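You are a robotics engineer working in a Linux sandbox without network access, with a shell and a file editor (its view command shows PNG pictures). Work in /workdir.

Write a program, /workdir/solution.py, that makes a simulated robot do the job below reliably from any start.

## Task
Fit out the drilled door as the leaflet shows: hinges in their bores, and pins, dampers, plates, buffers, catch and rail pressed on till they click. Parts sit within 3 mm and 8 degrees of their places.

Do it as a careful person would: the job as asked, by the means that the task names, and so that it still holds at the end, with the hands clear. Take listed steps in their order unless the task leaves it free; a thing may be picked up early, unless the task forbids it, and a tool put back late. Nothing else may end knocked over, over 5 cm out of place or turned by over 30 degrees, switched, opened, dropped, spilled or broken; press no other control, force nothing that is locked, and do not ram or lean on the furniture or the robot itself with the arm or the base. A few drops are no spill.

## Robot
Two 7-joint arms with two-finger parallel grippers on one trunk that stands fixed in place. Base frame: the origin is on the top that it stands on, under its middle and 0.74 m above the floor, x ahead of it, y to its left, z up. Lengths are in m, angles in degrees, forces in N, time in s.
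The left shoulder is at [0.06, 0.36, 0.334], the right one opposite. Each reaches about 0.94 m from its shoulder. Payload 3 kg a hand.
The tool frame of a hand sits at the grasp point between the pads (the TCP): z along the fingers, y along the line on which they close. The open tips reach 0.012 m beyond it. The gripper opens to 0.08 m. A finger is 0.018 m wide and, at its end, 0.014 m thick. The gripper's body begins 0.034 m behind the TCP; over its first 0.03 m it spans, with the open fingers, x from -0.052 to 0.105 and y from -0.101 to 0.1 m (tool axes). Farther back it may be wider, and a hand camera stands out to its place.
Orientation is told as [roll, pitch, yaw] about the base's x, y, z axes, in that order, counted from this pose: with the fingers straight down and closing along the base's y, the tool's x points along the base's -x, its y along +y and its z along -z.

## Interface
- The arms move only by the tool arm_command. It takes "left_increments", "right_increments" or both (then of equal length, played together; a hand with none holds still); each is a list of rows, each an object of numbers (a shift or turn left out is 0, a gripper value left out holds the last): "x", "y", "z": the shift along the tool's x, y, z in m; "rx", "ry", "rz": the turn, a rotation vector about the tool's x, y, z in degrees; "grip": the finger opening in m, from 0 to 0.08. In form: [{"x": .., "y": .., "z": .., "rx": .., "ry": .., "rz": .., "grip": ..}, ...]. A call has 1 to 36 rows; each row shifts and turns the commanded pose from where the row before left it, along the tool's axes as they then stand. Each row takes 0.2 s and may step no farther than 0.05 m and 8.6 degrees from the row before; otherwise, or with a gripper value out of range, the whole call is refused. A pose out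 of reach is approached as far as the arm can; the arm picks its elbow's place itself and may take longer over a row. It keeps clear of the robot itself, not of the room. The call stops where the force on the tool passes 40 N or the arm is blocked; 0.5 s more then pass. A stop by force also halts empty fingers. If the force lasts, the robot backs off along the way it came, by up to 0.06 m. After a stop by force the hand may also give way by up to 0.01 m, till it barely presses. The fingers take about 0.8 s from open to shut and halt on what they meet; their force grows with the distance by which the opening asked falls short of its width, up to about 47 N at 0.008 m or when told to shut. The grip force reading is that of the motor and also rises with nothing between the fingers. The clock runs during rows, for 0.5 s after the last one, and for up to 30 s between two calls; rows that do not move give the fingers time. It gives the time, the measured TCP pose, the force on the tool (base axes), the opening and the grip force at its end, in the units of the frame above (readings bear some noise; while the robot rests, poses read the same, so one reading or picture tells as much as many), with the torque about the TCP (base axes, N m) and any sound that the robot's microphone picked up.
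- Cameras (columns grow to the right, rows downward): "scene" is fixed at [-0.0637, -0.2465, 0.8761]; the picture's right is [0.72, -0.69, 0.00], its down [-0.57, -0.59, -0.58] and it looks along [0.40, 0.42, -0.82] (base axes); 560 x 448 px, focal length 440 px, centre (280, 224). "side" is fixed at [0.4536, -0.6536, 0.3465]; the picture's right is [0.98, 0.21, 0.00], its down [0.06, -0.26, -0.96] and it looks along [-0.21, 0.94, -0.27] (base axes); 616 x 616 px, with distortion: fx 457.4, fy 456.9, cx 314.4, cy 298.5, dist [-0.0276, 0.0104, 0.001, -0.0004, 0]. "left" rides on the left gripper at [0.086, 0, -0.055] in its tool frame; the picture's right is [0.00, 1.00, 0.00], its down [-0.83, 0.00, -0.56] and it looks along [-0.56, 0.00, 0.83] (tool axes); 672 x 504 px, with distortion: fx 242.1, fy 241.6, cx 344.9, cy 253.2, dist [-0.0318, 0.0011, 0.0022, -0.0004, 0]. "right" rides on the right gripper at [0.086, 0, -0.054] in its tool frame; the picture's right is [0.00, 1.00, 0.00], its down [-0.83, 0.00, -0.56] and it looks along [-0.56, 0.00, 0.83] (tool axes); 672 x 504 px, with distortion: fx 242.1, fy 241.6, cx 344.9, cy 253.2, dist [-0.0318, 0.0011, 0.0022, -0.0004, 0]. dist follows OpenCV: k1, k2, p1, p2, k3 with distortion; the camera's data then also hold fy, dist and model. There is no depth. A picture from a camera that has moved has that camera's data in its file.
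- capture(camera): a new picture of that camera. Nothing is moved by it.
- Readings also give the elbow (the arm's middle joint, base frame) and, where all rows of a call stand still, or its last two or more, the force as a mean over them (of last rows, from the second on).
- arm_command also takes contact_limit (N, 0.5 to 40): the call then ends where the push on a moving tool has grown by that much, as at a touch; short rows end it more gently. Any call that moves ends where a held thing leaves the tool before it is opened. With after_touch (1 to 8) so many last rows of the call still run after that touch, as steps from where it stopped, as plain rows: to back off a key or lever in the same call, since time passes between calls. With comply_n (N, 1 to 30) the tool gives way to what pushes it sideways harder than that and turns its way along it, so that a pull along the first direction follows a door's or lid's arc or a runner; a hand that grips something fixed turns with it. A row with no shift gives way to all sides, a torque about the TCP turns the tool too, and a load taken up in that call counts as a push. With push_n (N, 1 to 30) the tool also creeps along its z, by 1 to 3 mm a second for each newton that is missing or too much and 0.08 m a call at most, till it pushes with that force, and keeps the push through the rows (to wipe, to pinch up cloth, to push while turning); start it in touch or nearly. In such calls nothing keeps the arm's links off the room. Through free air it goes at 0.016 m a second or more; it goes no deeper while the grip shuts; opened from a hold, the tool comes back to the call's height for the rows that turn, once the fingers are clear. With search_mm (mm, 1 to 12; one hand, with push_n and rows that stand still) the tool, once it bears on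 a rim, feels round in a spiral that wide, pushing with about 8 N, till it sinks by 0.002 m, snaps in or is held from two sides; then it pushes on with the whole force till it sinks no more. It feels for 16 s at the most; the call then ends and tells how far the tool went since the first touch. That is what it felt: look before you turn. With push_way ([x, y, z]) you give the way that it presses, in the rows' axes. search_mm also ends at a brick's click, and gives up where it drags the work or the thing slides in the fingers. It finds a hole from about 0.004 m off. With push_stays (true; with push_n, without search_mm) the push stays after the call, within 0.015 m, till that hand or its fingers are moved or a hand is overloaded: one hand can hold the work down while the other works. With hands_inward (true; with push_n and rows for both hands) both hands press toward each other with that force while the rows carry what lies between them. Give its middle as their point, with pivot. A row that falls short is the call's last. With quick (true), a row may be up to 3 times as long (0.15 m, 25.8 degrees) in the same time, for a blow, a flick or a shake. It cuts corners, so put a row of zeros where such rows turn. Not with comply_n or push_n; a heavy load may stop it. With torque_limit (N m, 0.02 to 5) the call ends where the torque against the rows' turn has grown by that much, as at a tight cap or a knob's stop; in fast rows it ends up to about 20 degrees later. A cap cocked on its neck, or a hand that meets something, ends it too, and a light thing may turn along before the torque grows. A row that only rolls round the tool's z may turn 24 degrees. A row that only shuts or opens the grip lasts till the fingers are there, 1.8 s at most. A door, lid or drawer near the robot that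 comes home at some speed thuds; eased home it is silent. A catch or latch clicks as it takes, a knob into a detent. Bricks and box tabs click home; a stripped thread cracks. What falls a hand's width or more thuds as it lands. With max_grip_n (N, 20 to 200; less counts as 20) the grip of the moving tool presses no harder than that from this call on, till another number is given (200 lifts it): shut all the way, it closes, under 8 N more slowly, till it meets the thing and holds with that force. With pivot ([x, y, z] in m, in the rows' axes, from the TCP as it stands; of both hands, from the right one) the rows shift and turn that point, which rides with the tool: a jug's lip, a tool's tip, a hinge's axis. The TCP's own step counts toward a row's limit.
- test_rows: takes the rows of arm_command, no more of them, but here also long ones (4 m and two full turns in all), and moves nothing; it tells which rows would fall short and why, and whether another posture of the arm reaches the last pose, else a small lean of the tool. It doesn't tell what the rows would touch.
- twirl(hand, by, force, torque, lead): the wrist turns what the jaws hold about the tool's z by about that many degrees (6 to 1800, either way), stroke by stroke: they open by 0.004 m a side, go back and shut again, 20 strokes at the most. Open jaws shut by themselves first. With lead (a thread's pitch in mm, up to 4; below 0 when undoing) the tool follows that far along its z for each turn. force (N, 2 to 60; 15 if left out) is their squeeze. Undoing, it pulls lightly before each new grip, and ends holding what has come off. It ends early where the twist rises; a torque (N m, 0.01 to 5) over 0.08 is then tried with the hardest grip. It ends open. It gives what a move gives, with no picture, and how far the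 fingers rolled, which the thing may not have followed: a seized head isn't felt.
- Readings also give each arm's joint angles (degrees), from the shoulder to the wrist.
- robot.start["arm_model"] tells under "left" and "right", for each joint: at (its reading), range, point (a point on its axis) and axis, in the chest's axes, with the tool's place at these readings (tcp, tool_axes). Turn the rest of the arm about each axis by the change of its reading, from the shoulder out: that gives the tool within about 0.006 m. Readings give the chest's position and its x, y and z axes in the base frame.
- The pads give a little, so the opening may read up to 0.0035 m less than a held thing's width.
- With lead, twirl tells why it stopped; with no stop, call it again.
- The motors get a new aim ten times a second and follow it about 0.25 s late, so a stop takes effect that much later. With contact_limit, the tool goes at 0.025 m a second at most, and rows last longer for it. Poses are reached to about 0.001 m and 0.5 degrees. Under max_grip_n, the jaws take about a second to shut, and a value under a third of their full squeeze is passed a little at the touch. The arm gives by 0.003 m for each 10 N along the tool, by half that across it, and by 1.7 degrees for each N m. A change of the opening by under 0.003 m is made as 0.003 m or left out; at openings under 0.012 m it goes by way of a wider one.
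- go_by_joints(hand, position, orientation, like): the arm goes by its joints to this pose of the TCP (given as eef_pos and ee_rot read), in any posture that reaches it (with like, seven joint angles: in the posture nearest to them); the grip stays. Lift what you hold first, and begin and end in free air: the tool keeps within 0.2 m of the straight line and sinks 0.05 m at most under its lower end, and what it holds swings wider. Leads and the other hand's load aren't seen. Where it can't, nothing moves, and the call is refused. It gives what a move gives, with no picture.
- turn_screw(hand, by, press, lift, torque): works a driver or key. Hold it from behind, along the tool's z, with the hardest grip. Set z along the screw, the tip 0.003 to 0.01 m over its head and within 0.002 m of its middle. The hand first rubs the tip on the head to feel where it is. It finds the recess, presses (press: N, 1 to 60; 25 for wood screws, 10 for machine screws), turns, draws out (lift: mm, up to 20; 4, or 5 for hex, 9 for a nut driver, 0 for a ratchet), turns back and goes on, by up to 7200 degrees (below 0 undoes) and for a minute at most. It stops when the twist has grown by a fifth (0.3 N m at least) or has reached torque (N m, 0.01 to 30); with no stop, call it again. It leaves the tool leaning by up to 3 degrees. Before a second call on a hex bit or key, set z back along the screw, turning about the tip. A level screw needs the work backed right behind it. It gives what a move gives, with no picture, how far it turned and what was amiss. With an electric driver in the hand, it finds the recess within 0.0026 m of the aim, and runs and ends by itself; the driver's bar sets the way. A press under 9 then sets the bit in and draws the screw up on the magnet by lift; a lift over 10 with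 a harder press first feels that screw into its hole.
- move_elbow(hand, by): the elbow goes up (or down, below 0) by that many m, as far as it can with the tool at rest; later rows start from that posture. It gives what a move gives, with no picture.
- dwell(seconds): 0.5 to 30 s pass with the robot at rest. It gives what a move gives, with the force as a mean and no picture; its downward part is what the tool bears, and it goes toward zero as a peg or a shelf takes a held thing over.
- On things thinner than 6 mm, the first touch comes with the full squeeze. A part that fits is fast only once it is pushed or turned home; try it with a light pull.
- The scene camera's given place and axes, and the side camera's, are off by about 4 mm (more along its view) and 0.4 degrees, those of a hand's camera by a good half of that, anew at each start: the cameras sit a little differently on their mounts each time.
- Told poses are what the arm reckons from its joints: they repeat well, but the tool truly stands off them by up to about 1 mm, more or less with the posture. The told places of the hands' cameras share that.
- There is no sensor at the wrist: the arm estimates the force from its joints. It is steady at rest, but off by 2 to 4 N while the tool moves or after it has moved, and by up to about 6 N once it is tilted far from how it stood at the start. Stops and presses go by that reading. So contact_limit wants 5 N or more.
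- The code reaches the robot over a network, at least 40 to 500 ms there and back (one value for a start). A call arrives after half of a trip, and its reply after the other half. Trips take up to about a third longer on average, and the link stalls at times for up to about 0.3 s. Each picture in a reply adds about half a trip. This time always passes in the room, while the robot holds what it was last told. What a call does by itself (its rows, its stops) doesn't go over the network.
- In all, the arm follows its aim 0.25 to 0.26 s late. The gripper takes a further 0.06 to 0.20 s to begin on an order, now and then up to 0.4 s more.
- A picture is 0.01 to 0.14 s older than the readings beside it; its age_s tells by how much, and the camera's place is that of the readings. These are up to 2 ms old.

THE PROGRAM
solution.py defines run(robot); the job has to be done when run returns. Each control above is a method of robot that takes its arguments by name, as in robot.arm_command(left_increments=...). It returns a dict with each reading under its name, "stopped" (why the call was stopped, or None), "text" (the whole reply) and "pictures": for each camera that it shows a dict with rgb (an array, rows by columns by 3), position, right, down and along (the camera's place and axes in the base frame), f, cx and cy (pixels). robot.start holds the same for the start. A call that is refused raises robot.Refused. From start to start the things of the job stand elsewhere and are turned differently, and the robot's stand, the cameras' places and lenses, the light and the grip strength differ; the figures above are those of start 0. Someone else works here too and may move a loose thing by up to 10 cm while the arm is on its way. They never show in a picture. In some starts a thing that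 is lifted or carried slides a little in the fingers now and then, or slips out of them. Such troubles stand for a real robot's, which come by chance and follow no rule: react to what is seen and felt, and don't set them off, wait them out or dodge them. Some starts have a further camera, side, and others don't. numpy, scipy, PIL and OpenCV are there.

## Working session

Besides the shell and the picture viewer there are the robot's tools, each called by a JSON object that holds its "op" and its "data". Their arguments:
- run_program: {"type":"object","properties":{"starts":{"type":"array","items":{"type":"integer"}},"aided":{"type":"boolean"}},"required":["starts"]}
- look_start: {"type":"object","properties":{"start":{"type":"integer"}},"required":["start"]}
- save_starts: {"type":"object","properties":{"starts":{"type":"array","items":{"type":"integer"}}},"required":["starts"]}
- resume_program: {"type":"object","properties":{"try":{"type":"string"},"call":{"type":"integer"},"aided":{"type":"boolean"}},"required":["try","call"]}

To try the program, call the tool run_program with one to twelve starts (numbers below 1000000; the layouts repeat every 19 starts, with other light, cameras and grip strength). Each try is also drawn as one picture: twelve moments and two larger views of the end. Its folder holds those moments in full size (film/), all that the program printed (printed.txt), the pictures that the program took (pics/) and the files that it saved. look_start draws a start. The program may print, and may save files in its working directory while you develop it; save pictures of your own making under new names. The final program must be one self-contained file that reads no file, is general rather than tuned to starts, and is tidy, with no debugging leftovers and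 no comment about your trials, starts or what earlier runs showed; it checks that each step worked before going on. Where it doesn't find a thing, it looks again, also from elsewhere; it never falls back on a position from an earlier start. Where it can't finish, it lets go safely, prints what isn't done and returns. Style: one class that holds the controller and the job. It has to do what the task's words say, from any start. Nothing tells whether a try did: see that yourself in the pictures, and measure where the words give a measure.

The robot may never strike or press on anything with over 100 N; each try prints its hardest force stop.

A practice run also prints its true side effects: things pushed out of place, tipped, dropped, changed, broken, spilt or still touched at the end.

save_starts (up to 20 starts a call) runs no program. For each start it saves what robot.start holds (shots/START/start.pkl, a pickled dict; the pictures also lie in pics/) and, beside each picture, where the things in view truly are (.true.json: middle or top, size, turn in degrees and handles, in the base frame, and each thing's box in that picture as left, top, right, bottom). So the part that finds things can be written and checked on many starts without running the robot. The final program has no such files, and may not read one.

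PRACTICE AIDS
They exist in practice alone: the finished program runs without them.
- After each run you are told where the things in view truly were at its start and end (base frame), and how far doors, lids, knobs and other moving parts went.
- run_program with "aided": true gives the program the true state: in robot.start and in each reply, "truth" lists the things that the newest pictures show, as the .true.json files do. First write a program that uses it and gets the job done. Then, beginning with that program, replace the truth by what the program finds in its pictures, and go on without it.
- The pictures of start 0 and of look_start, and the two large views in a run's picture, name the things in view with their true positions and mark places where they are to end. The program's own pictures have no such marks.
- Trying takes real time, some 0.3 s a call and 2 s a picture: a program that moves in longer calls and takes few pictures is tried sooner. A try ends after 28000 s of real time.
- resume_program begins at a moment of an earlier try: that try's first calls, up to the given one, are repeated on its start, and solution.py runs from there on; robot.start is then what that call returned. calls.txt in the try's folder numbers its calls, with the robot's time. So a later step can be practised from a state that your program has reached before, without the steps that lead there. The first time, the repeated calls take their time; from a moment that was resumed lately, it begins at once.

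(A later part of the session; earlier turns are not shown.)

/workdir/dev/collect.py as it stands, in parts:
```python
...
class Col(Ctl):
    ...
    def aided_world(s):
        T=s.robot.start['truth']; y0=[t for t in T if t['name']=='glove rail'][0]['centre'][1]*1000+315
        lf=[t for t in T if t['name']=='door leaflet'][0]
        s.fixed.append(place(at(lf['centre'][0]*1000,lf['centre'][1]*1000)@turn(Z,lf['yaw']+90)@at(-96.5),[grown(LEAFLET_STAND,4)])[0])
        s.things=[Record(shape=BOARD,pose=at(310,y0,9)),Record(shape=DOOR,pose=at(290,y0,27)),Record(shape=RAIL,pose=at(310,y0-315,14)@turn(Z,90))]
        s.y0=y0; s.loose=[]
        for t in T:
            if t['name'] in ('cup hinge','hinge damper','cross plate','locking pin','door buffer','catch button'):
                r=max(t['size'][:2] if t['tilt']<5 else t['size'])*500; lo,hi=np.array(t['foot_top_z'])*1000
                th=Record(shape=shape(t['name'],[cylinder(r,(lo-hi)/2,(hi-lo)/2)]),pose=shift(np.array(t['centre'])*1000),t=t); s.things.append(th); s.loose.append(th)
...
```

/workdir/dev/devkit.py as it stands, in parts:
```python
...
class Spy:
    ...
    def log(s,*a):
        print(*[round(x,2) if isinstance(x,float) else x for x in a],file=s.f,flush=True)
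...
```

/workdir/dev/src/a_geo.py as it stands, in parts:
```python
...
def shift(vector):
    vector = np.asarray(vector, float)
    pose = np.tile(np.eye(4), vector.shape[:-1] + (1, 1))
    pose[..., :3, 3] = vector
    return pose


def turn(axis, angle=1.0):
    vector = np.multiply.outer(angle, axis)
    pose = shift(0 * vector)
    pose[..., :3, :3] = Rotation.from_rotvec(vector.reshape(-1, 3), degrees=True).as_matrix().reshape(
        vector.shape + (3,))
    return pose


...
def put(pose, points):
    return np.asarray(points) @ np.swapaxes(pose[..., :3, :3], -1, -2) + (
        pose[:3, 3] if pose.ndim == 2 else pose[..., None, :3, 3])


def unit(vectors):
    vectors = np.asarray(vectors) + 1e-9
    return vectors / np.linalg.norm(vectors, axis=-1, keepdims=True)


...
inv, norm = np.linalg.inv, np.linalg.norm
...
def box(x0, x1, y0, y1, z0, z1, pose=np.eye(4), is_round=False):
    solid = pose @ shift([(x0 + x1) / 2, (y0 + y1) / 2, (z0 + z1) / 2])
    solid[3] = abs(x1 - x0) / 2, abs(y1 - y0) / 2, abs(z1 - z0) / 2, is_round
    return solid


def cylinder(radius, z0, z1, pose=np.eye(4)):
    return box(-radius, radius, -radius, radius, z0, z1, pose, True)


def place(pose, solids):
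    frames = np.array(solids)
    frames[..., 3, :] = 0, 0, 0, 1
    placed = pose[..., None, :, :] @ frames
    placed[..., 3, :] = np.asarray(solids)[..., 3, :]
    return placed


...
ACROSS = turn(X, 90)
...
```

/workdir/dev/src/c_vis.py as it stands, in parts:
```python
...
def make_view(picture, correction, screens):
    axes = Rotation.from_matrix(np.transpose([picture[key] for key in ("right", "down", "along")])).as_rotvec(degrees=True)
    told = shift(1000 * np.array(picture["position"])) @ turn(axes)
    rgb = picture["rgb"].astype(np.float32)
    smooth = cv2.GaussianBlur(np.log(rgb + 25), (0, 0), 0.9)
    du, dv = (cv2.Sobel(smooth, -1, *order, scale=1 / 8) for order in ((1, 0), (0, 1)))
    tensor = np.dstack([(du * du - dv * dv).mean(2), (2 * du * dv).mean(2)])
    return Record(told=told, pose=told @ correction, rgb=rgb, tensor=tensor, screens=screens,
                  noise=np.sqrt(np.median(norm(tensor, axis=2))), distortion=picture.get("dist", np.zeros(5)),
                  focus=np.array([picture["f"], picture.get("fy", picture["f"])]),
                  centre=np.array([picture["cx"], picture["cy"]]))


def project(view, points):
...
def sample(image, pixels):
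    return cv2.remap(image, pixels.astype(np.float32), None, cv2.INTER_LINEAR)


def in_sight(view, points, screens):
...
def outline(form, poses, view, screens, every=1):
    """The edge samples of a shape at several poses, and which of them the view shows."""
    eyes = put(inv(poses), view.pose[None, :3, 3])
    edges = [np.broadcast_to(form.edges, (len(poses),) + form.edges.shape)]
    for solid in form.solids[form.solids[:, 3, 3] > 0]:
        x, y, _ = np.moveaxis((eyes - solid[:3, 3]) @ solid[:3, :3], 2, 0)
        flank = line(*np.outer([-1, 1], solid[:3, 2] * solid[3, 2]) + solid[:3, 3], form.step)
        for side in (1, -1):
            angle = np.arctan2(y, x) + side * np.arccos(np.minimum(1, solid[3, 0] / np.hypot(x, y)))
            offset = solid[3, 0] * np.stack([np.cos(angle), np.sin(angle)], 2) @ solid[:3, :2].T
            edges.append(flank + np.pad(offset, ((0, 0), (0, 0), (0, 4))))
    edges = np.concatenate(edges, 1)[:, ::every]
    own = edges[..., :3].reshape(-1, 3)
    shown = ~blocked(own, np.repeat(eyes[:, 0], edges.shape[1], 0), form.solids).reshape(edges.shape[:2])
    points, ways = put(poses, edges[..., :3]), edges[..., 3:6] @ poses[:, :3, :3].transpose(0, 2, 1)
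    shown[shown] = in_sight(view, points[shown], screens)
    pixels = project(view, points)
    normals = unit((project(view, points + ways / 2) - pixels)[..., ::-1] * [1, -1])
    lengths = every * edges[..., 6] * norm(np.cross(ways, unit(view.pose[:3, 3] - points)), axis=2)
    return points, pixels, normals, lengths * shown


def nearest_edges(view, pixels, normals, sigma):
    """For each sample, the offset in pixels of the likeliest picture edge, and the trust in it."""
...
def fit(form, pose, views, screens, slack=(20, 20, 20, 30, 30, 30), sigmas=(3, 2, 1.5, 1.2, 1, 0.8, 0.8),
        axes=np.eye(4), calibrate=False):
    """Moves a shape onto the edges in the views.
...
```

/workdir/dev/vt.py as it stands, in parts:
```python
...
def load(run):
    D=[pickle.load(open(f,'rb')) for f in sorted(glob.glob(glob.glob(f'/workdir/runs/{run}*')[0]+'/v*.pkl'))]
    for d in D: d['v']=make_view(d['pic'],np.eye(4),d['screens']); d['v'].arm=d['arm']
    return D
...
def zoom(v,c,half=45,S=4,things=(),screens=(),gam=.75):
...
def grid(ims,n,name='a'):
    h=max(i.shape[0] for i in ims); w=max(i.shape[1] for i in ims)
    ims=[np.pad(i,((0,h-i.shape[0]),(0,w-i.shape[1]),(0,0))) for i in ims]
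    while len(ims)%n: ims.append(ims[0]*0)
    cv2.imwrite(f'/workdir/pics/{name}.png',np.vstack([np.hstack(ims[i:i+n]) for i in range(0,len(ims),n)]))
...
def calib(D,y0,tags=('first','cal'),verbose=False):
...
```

View /workdir/pics/a.png

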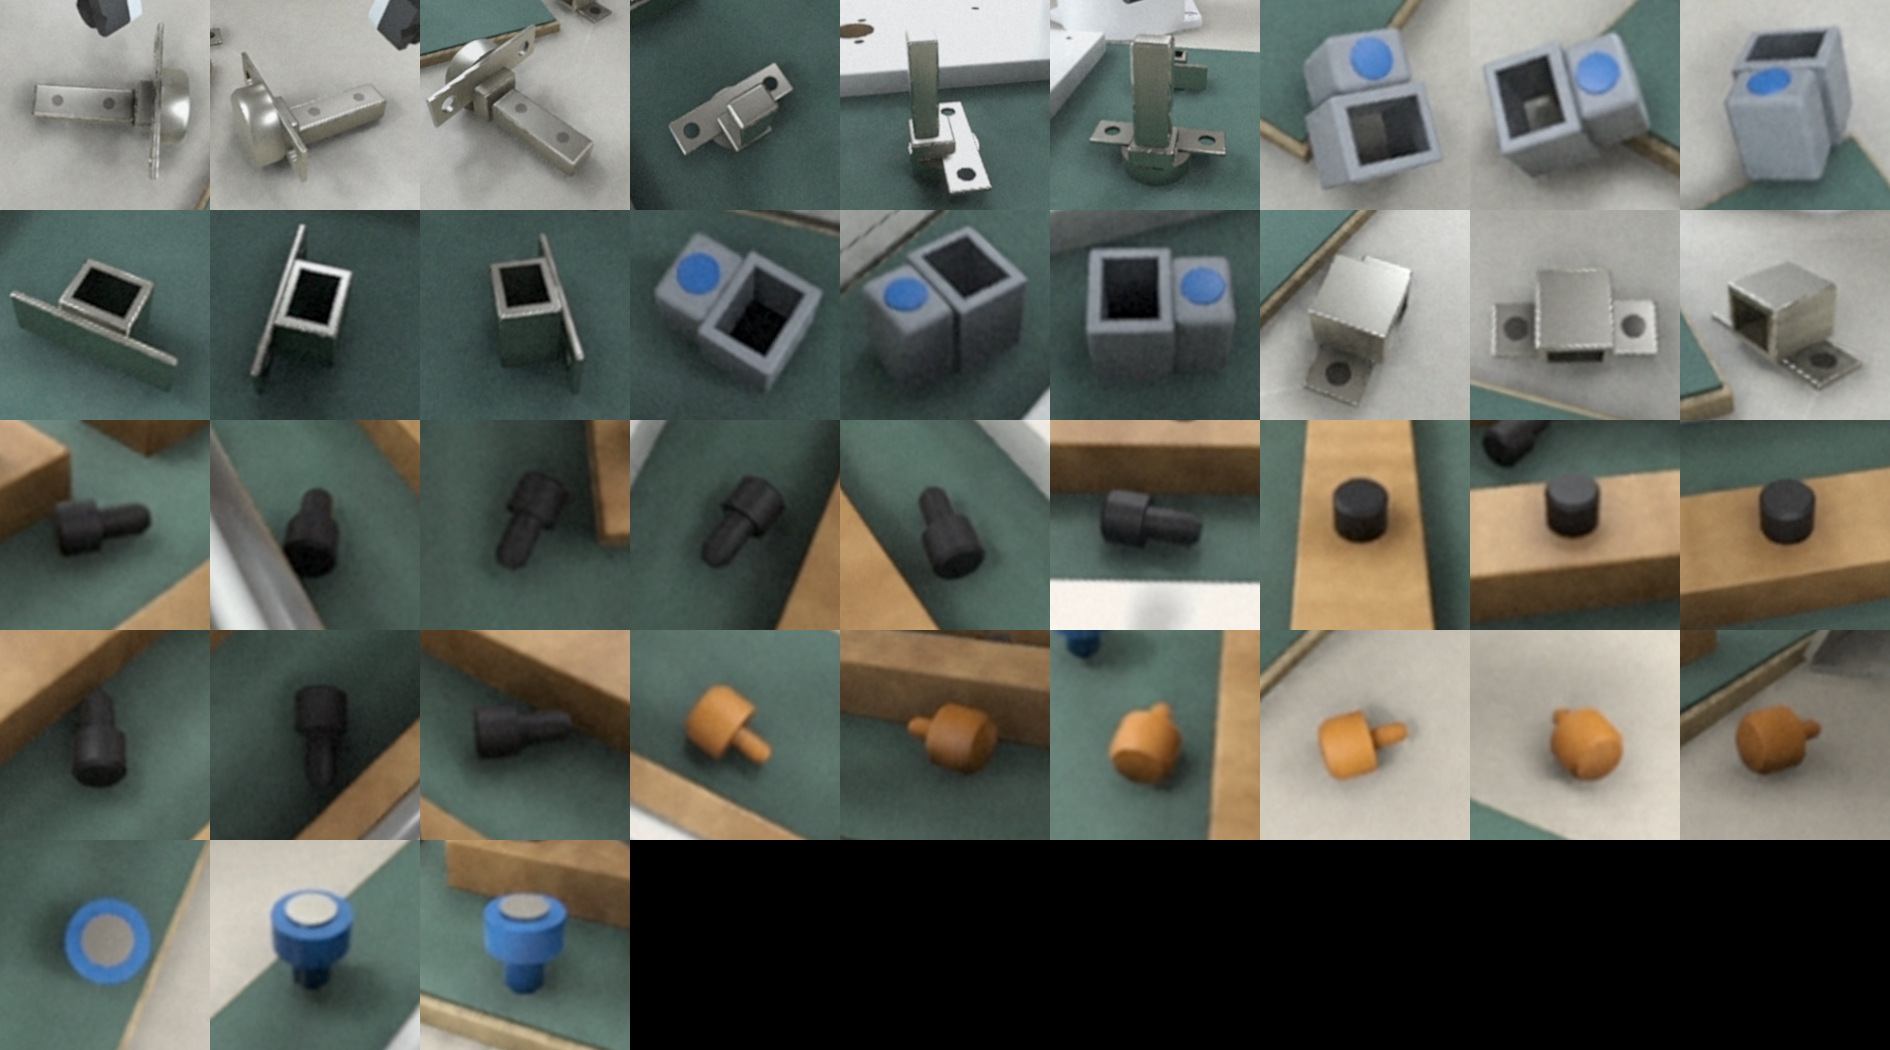

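```bash
cd /workdir/dev/src && cat > b_things.py <<'E'
from a_geo import *


# ---------------------------------------------------------------- the things

def at(x=0.0, y=0.0, z=0.0):
    return shift([x, y, z])


def line(a, b, step):
    """Edge samples: rows of point, direction and length."""
    a, b = np.array([a, b], float)
    count = max(1, round(norm(b - a) / step))
    points = a + np.outer((np.arange(count) + 0.5) / count, b - a)
    return np.c_[points, np.tile(np.r_[unit(b - a), norm(b - a) / count], (count, 1))]


def ring(radius, pose, step=1.5):
    count = max(12, round(2 * np.pi * radius / step))
    spokes = pose @ turn(Z, np.arange(count) * 360 / count) @ shift(radius * X)
    return np.c_[spokes[:, :3, 3], spokes[:, :3, 1], np.full(count, 2 * np.pi * radius / count)]


def rectangle(x, y, pose, step=1.5):
    corners = put(pose, [[x, y, 0], [-x, y, 0], [-x, -y, 0], [x, -y, 0]])
    return np.vstack([line(corners[i - 1], corners[i], step) for i in range(4)])


def shape(name, solids, marks=(), step=1.5, unseen=(), spots=(), rests=(), shaft=0):
    """A rigid thing's model.

    Marks are edges beside those of the solids; unseen solids have no edges. Spots are (point, the way
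    it faces, tint). Rests are the directions that can point down when it lies loose.
    """
    edges = list(marks)
    for solid in solids:
        pose, (x, y, z, is_round) = np.r_[solid[:3], [[0, 0, 0, 1]]], solid[3]
        for end in (pose @ at(z=z), pose @ at(z=-z)):
            edges.append(ring(x, end, step) if is_round else rectangle(x, y, end, step))
        if not is_round:
            edges += [line(*put(pose, [[a, b, -z], [a, b, z]]), step) for a in (x, -x) for b in (y, -y)]
    edges = np.vstack(edges)
    middle = (edges[:, :3].min(0) + edges[:, :3].max(0)) / 2
    return Record(name=name, solids=np.array([*solids, *unseen]), turned=[s for s in solids if s[3, 3]], edges=edges,
                  step=step, middle=middle, radius=norm(edges[:, :3] - middle, axis=1).max(), spots=spots,
                  rests=rests, shaft=shaft)


DARK, ORANGE, BLUE = range(3)


def peg(name, shaft_radius, shaft, head_radius, length, tint, marks=()):
    return shape(name, [cylinder(shaft_radius, 2.5, shaft), cylinder(head_radius, shaft, length)], marks, step=1.0,
                 unseen=[cylinder(shaft_radius / 2, 0, 2.5)], rests=(-Z, Z, X), shaft=shaft,
                 spots=[([0, 0, z], 0 * Z, tint) for z in (4, shaft, shaft + 3)])


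TABLE = box(-300, 900, -1000, 1000, -100, 0)
POLE = cylinder(60, 0, 900, at(-10))
BOARD = shape("board", [box(-155, 155, -380, 380, -9, 0), box(-135, 135, -254, -226, 0, 16),
                        box(-85, 85, -329, -301, 0, 16), box(-140, -112, -329, -301, 0, 16)],
              [ring(3.8 if x < 50 else 2.7, at(x, -240, 16)) for x in range(-115, 116, 46)]
              + [ring(4.8, at(-126, -315, 16))], step=4)
DOOR = shape("door", [box(-110, 110, -180, 180, -18, 0)],
             [ring(radius, at(x, y * side)) for x, y, radius in (
                 (87.5, 105, 17.3), (81.5, 129, 3.8), (81.5, 81, 3.8), (-25, 64, 3.7), (-90, 155, 2.5))
              for side in (1, -1)] + [ring(4.8, at(-88))], step=4)
SHEET = turn(Y, -60)
LEAFLET = shape("leaflet", [box(8, 305, -210, 210, -1, 0, SHEET)],
                [rectangle(43.5, y, SHEET @ at(x, side * y), 4) for x, y, side in (
                    (58.5, 100.5, 1), (58.5, 100.5, -1), (232.5, 100.5, 1), (232.5, 100.5, -1), (145.5, 50.2, 1),
                    (145.5, 50.2, -1))] + [rectangle(34, 56, SHEET @ at(53, -101), 2)],
                step=8, unseen=[box(0, 305, -210, 210, -150, -1, SHEET)])

HINGE = shape("hinge", [cylinder(17, 0, 12), box(-15, 2, -33, 33, 12, 13.5), box(-4, 16, -10, 10, 13.5, 22),
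                        box(3, 15, -8, 8, 22, 70)],
              [ring(4, at(-6, y, 13.5)) for y in (24, -24)] + [ring(2.75, at(3, 0, z) @ turn(Y, 90)) for z in (33, 57)],
              rests=(-Z, X, [-1, 0, 0.3], [0.7, 0.7, 0.1], [0.7, -0.7, 0.1], [-0.5, 0.75, 0.4], [-0.5, -0.75, 0.4]))
DAMPER = shape("damper", [box(-8.75, 8.75, -10.75, 10.75, 0, 22), box(-21.75, -8.75, -8.5, 8.5, 0, 21)],
               [rectangle(6.15, 8.15, at(z=z)) for z in (0, 22)] + [ring(4.75, at(-15.5, 0, 21))],
               spots=[([-15.5, 0, 21], Z, BLUE)] * 4 + [([0, 0, 22], Z, DARK), ([0, 0, 0], -Z, DARK)],
               rests=(-Z, Z, X, -X, Y, -Y))
PLATE = shape("plate", [box(-8.75, 8.75, -10.75, 10.75, 0, 24), box(8.75, 11.75, -26, 26, 6, 22)],
              [rectangle(6.15, 8.15, at(z=z)) for z in (0, 24)]
              + [ring(3, at(8.75, y, 14) @ turn(Y, 90)) for y in (18.5, -18.5)],
              spots=[([0, 0, 24], Z, DARK), ([0, 0, 0], -Z, DARK)] * 2,
              rests=(-Z, Z, X, -X, [-0.66, 0.75, 0], [-0.66, -0.75, 0]))
PIN = peg("pin", 3.5, 12, 6, 22, DARK)
BUFFER = peg("buffer", 2.5, 9, 7, 20, ORANGE)
CATCH = peg("catch", 4.5, 10, 9, 22, BLUE, [ring(5.8, at(z=22), 1)])
RAIL = shape("rail", [cylinder(6, -82, 82, at(z=45) @ ACROSS)] + [
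    cylinder(radius, z0, z1, at(y=y)) for y in (64, -64) for radius, z0, z1 in ((3.5, 0, 11), (5.2, 11, 40))],
             step=2.5, rests=(-Z, X, -X), shaft=11)
SMALL_PARTS = (HINGE, DAMPER, PLATE, PIN, BUFFER, CATCH)
E
python - <<'E'
s=open('c_vis.py').read()
s=s.replace("for solid in form.solids[form.solids[:, 3, 3] > 0]:","for solid in form.turned:")
s=s.replace('''    return Record(told=told, pose=told @ correction, rgb=rgb, tensor=tensor, screens=screens,
''','''    white = np.median(rgb[-50:], axis=(0, 1))
    red, green, blue = np.moveaxis(cv2.GaussianBlur(rgb, (0, 0), 0.7) * (white.mean() / white) + 8, 2, 0)
    hue, tinge = np.log(red / blue), np.log(green * green / red / blue)
    tints = np.dstack([np.minimum((80 - green) / 20, (0.3 - tinge) / 0.15) - np.maximum(abs(hue) - 0.3, 0) * 5,
                       (hue - 0.55) / 0.35, np.minimum(-hue - 0.35, np.log(blue / green)) / 0.25]).clip(0, 1)
    return Record(told=told, pose=told @ correction, rgb=rgb, tensor=tensor, tints=tints, screens=screens,
''')
s+='''

def colouring(form, poses, view, screens, nudges=np.zeros((1, 2))):
    """How well the tints in the view agree with the shape's spots, for each pose and each nudge in pixels."""
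    score = np.zeros((len(poses), len(nudges)))
    for point, facing, tint in form.spots:
        points = put(poses, [point])[:, 0]
        faces = (poses[:, :3, :3] @ facing * unit(view.pose[:3, 3] - points)).sum(1) >= 0.25 * norm(facing)
        seen = sample(view.tints, project(view, points)[:, None] + nudges)[..., tint]
        score += (faces & in_sight(view, points, screens))[:, None] * 24 * (seen - 0.65)
    return score


def sharpness(view, point):
    """The view's pixels per mm at a point."""
    return view.focus[0] / norm(view.pose[:3, 3] - point)


def sweep(form, poses, shifts, views, screens, tolerance):
    """A coarse score for each of the poses, moved by each of the small shifts."""
    middle, scores = put(poses, [form.middle]).mean((0, 1)), 0
    for view in views:
        _, pixels, normals, lengths = outline(form, poses, view, screens, every=1 + len(form.edges) // 130)
        nudges = project(view, middle + shifts) - project(view, middle)
        energy = norm(view.tensor, axis=2) + 1e-12
        strength = energy / (energy + (5 * view.noise) ** 2)
        angle = np.arctan2(view.tensor[..., 1], view.tensor[..., 0])
        size = 2 * int(tolerance * sharpness(view, middle) / 2 + 0.5) + 1
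        maps = np.array([cv2.blur(cv2.dilate(strength * np.maximum(np.cos(angle - k * np.pi / 4), 0) ** 2,
                                             np.ones((size, size))), (size, size)) for k in range(8)], np.float32)
        way = np.round(np.arctan2(normals[..., 1], normals[..., 0]) * 8 / np.pi).astype(int) % 8
        i, j = np.nonzero(lengths)
        stride = [1, maps.shape[2]]
        index = way[i, j] * maps[0].size + np.round(pixels[i, j]).astype(int) @ stride
        score = colouring(form, poses, view, screens, nudges)
        for k, nudge in enumerate(np.round(nudges).astype(int) @ stride):
            score[:, k] += np.bincount(i, lengths[i, j] * (maps.take(index + nudge, mode="clip") - 0.45), len(poses))
        scores = scores + score / len(views)
    return scores


def rating(form, pose, views, screens):
    """How strongly the views speak for a shape at a pose, in mm of edge."""
    total = 0
    for view in views:
        _, pixels, normals, lengths = (part[0] for part in outline(form, pose[None], view, screens))
        total += lengths @ (nearest_edges(view, pixels, normals, 1.3)[1] - 0.3)
        total += colouring(form, pose[None], view, screens).item()
    return total / len(views)


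def floor(points, solids):
    """The height of the highest of the upright solids under each point."""
    local = (points - solids[:, None, :3, 3]) @ solids[:, :3, :3]
    under = (abs(local[..., :2]) <= solids[:, 3:, :2]).all(2)
    return (under * (solids[:, 2, 3:] + solids[:, 3, 2:3])).max(0)


def resting_poses(form, spot, supports):
    """Poses in which the shape could rest about a spot: flat, leaning over a step, or stuck in a hole."""
    around = spot + put(turn(Z, np.arange(0, 360, 45)), [[0.8 * form.radius, 0, 0]])[:, 0]
    heights = floor(around, supports)
    downhill = (heights.mean() - heights) @ (around - spot)
    leans = [(np.eye(4), height) for height in np.unique(np.round(np.r_[heights, floor(spot[None], supports)]))]
    if np.ptp(heights) > 3 and not form.shaft:
        leans.append((turn(unit(np.cross(Z, downhill)), 22), heights.min()))
    groups = []
    for down, (lean, height) in product(form.rests, leans):
        upright = np.eye(4)
        upright[:3, :3] = Rotation.align_vectors([-Z], [down])[0].as_matrix()
        is_round = len(form.turned) == 2 and abs(down[2]) == 1
        poses = lean @ turn(Z, np.arange(0, 1 if is_round else 360, 10.0)) @ upright @ shift(-form.middle)
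        lowest = put(poses, form.edges[:, :3])[..., 2].min(1) - 2.5 * (is_round and down[2] < 0)
        groups.append(shift(spot * [1, 1, 0] + np.outer(height - lowest, Z)) @ poses)
        if form.shaft and down[2] == -1 and height > 20:
            groups += [at(z=-depth) @ groups[-1] for depth in (form.shaft / 2, form.shaft)]
    return groups


def recognise(forms, spot, views, supports, screens, reach=12):
    """The likeliest (rating, shape, pose) readings of the thing near a spot, best first."""
    steps = np.arange(-reach, reach + 1, 2.0)
    shifts = np.array([[x, y, 0] for x, y in product(steps, steps) if np.hypot(x, y) <= reach + 1])
    guesses = []
    for form in forms:
        groups = resting_poses(form, spot, supports)
        scores = sweep(form, np.concatenate(groups), shifts, views, screens, 1.5)
        best = []
        for poses, score in zip(groups, np.split(scores, np.cumsum([len(poses) for poses in groups]))):
            for _ in range(min(2, len(poses))):
                i, j = np.unravel_index(score.argmax(), score.shape)
                best.append((score[i, j], form, shift(shifts[j]) @ poses[i]))
                score[np.arange(i - 3, i + 4) % len(score)] = -np.inf
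        guesses += sorted(best, key=lambda guess: -guess[0])[:6]
    guesses.sort(key=lambda guess: -guess[0])
    readings = []
    for _, form, pose in guesses[:8]:
        pose = fit(form, pose, views, screens, (3, 3, 1.5, 4, 4, 8), (2.5, 2, 1.5, 1.2, 1))[0]
        readings.append((rating(form, pose, views, screens), form, pose))
    return sorted(readings, key=lambda reading: -reading[0])


def without(view, things, screens):
    """A copy of the view that lacks the edges of known things."""
    known = np.zeros(view.tensor.shape, np.float32)
    for thing in things:
        _, pixels, normals, lengths = (part[0] for part in outline(thing.shape, thing.pose[None], view, screens))
        half = 0.7 * thing.shape.step * sharpness(view, thing.pose[:3, 3]) + 1
        for pixel, (u, v) in zip(pixels[lengths > 0], normals[lengths > 0]):
            ends = np.round([pixel + half * np.array([v, -u]), pixel - half * np.array([v, -u])]).astype(int)
            cv2.line(known, *ends.tolist(), (u * u - v * v, 2 * u * v), 7)
    alike = (known * view.tensor).sum(2, keepdims=True) > 0.5 * norm(view.tensor, axis=2, keepdims=True)
    return Record(**{**vars(view), "tensor": view.tensor * ~alike})
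'''
open('c_vis.py','w').write(s)
E
cat >> ../vt.py <<'E'
NAMES={'cup hinge':HINGE,'hinge damper':DAMPER,'cross plate':PLATE,'locking pin':PIN,'door buffer':BUFFER,'catch button':CATCH,'glove rail':RAIL}
def world(D):
    T=D[0]['truth']; y0=[t for t in T if t['name']=='glove rail'][0]['centre'][1]*1000+315
    lf=[t for t in T if t['name']=='door leaflet'][0]
    return y0,[Record(shape=BOARD,pose=at(310,y0,9)),Record(shape=DOOR,pose=at(290,y0,27)),Record(shape=RAIL,pose=at(310,y0-315,14)@turn(Z,90)),Record(shape=LEAFLET,pose=at(lf['centre'][0]*1000,lf['centre'][1]*1000)@turn(Z,lf['yaw']+90)@at(-100))]
def solids_of(th): return np.concatenate([[TABLE]]+[place(t.pose,t.shape.solids) for t in th])
def desc(form,T):
    z=T[:3,2]; return '%s %s tilt %.0f yaw %.0f'%(form.name,put(T,form.middle),np.degrees(np.arccos(z[2])),np.degrees(np.arctan2(T[1,0],T[0,0]))-90 if z[2]>.7 else np.degrees(np.arctan2(z[1],z[0])))
E
cat > ../rt.py <<'E'
from vt import *
D=load(sys.argv[1]); y0,W=world(D); calib(D,y0); scr=solids_of(W); sup=solids_of(W[:2]); ims=[]
for tag in dict.fromkeys(d['tag'] for d in D if d['tag'].startswith('part')):
    t=json.loads(tag.split(' ',1)[1]); G=[d for d in D if d['tag']==tag]
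    t=min((u for u in G[0]['truth'] if u['name']==t['name']),key=lambda u:norm(np.subtract(u['centre'],t['centre'])))
    c=np.array(t['centre'])*1000; t0=time.time()
    V=[without(d['v'],W,scr) for d in G]
    R=recognise(SMALL_PARTS,c+[4,-3,0],V,sup,scr)
    _,f,T=R[0]; alt=[(round(r),g.name) for r,g,U in R if g is not f or norm(put(U,g.middle)-put(T,f.middle))>2.5 or U[:3,2]@T[:3,2]<.9 or (not f.shaft and U[:3,0]@T[:3,0]<.9)][:2]
    print('OK ' if f is NAMES[t['name']] and norm(put(T,f.middle)-c)<3 else 'BAD',t['name'],c,t['tilt'],t['yaw'],'|',round(R[0][0]),desc(f,T),alt,'%.1fs'%(time.time()-t0))
    h=f.radius+8; ims+=[zoom(v,c,h,105/h,[(f,T)],scr,.8) for v in V]
grid(ims,9)
E
cd ..; python rt.py 008
```

```text
OK  cup hinge [205. 635.  16.] 92 27.0 | 95 hinge [206.4 635.6  16.7] tilt 92 yaw 117 [(-14, 'hinge'), (-16, 'damper')] 2.1s
OK  cup hinge [325. 445.  44.] 0 -90.0 | 137 hinge [326.  445.5  44.9] tilt 0 yaw -90 [(13, 'damper'), (8, 'damper')] 2.1s
OK  hinge damper [451. 583.  18.] 23 -39.0 | 144 damper [452.  583.3  18.3] tilt 23 yaw -44 [(103, 'damper'), (50, 'damper')] 3.7s
OK  cross plate [236. 440.  21.] 0 -90.0 | 84 plate [237.4 440.6  20.8] tilt 1 yaw -90 [(73, 'plate'), (43, 'damper')] 2.0s
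OK  hinge damper [433. 322.  20.] 0 163.0 | 139 damper [433.9 322.7  21. ] tilt 1 yaw -197 [(95, 'damper'), (57, 'damper')] 2.8s
OK  cross plate [130. 549.  10.] 90 106.0 | 71 plate [132.3 549.7  11.1] tilt 92 yaw -164 [(70, 'plate'), (21, 'damper')] 3.2s
OK  locking pin [231. -90.  15.] 90 60.0 | 43 pin [232.3 -91.1  15.2] tilt 90 yaw -32 [(26, 'pin'), (18, 'pin')] 3.9s
OK  locking pin [340. -14.  15.] 90 76.0 | 42 pin [341.4 -14.8  14.9] tilt 93 yaw -13 [(25, 'pin'), (10, 'pin')] 3.4s
OK  locking pin [287. -45.  24.] 0 -90.0 | 25 pin [287.4 -45.8  23.9] tilt 3 yaw -90 [(15, 'pin'), (4, 'pin')] 3.7s
OK  locking pin [295. -93.  15.] 90 136.0 | 39 pin [296.8 -93.   15.3] tilt 92 yaw 45 [(27, 'pin'), (24, 'pin')] 4.3s
OK  door buffer [ 307. -149.   16.] 90 79.0 | 36 buffer [ 308.3 -150.    16.4] tilt 95 yaw -9 [(24, 'buffer'), (20, 'buffer')] 4.5s
OK  door buffer [492. -85.   7.] 90 -121.0 | 43 buffer [492.  -86.6   6.8] tilt 94 yaw -124 [(22, 'buffer'), (18, 'buffer')] 3.1s
OK  catch button [ 271. -171.   20.] 0 -100.0 | 45 catch [ 271.3 -171.7   20.2] tilt 2 yaw -90 [(6, 'catch'), (5, 'catch')] 4.0s
```

View /workdir/pics/a.png

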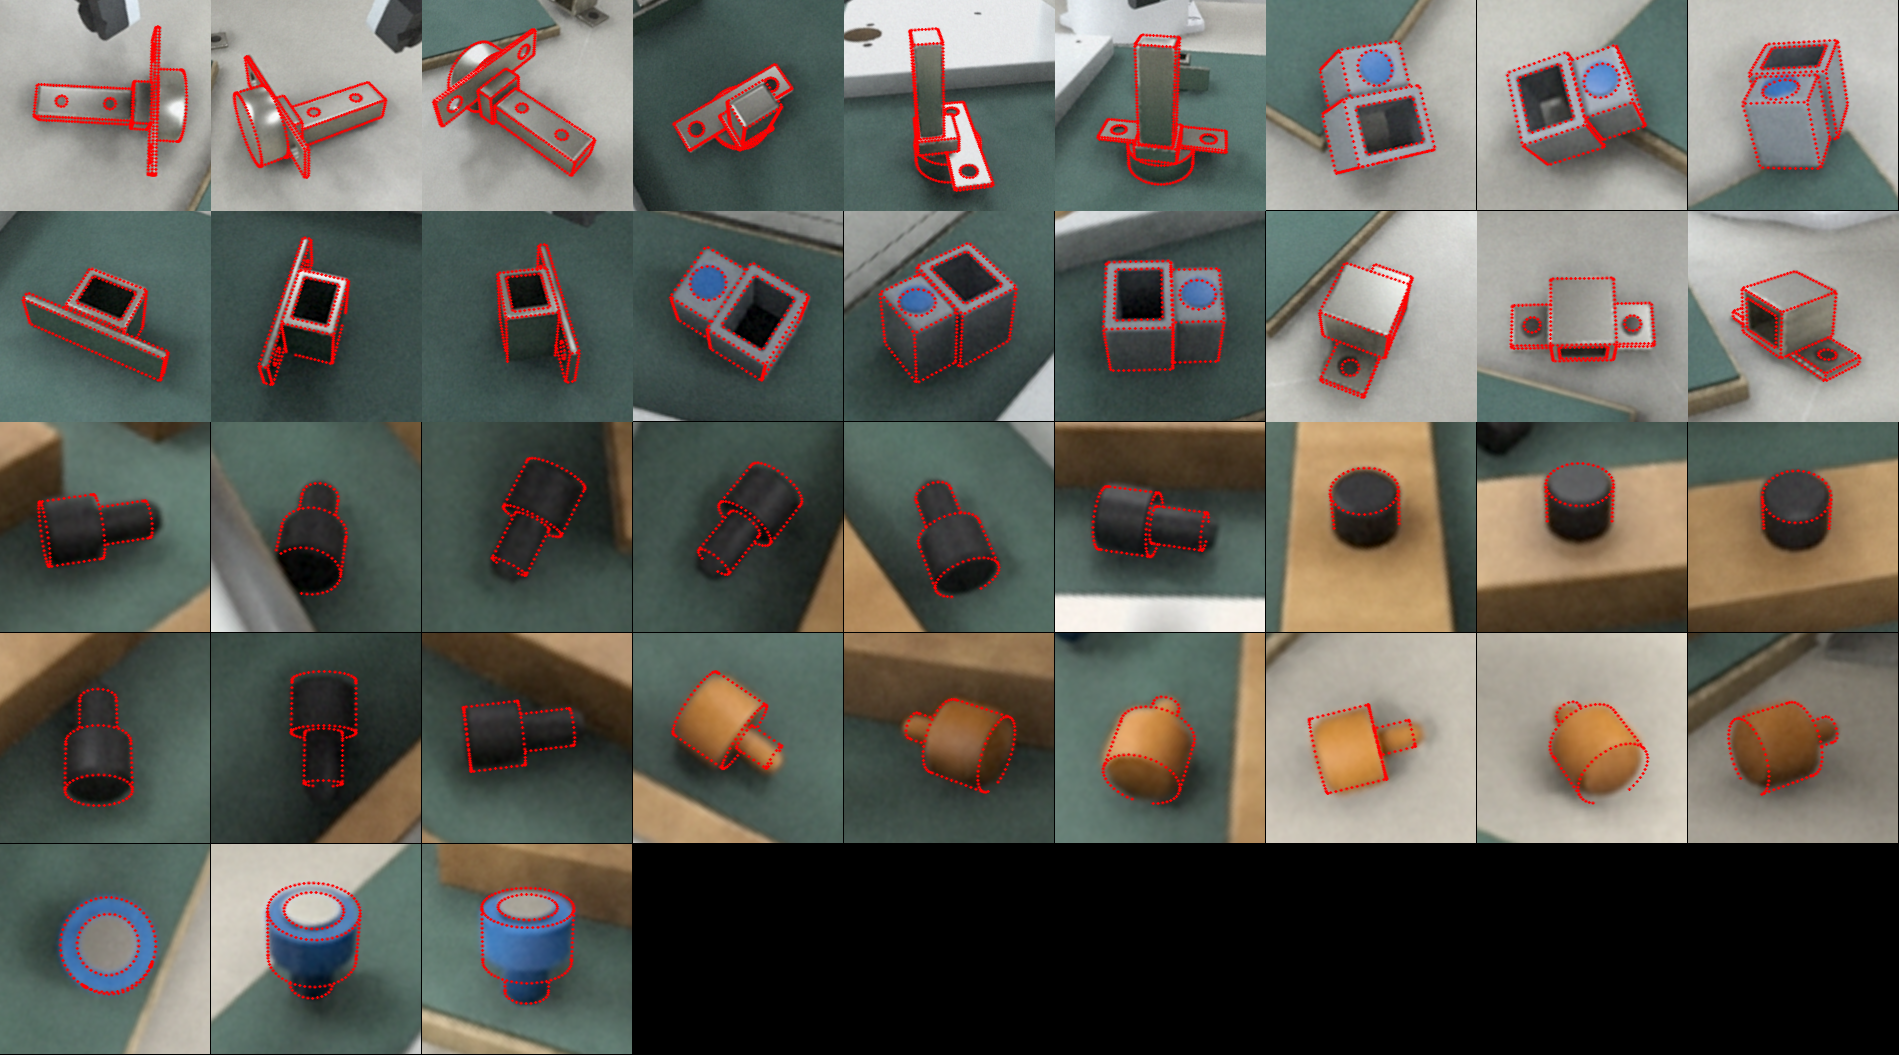

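```bash
cd /workdir; ls; ls dev dev/src runs; wc -l dev/src/* dev/*.py
```

```text
dev
pics
runs
shots
solution.py
start0
dev:
__pycache__
base.py
c2left.npy
cal0.py
collect.py
crop.py
d2.py
devkit.py
dims.py
ex.py
fake.py
gv.py
kin.py
lay.py
leafrect.py
mont.py
pr.sh
rt.py
src
t1.py
vis0.py
vt.py

dev/src:
__pycache__
a_geo.py
b_things.py
c_vis.py
d_ctl.py

runs:
002_start0
003_start0
004_start0
005_start2
006_start4
007_start4
008_start0
      0 dev/src/__pycache__
    204 dev/src/a_geo.py
     94 dev/src/b_things.py
    230 dev/src/c_vis.py
    164 dev/src/d_ctl.py
     43 dev/base.py
     56 dev/cal0.py
     47 dev/collect.py
     19 dev/crop.py
     10 dev/d2.py
     34 dev/devkit.py
     31 dev/dims.py
     39 dev/ex.py
     19 dev/fake.py
     18 dev/gv.py
     22 dev/kin.py
     14 dev/lay.py
     13 dev/leafrect.py
      9 dev/mont.py
     12 dev/rt.py
     19 dev/t1.py
     91 dev/vis0.py
     52 dev/vt.py
   1240 totalwc: dev/src/__pycache__: Is a directory
```

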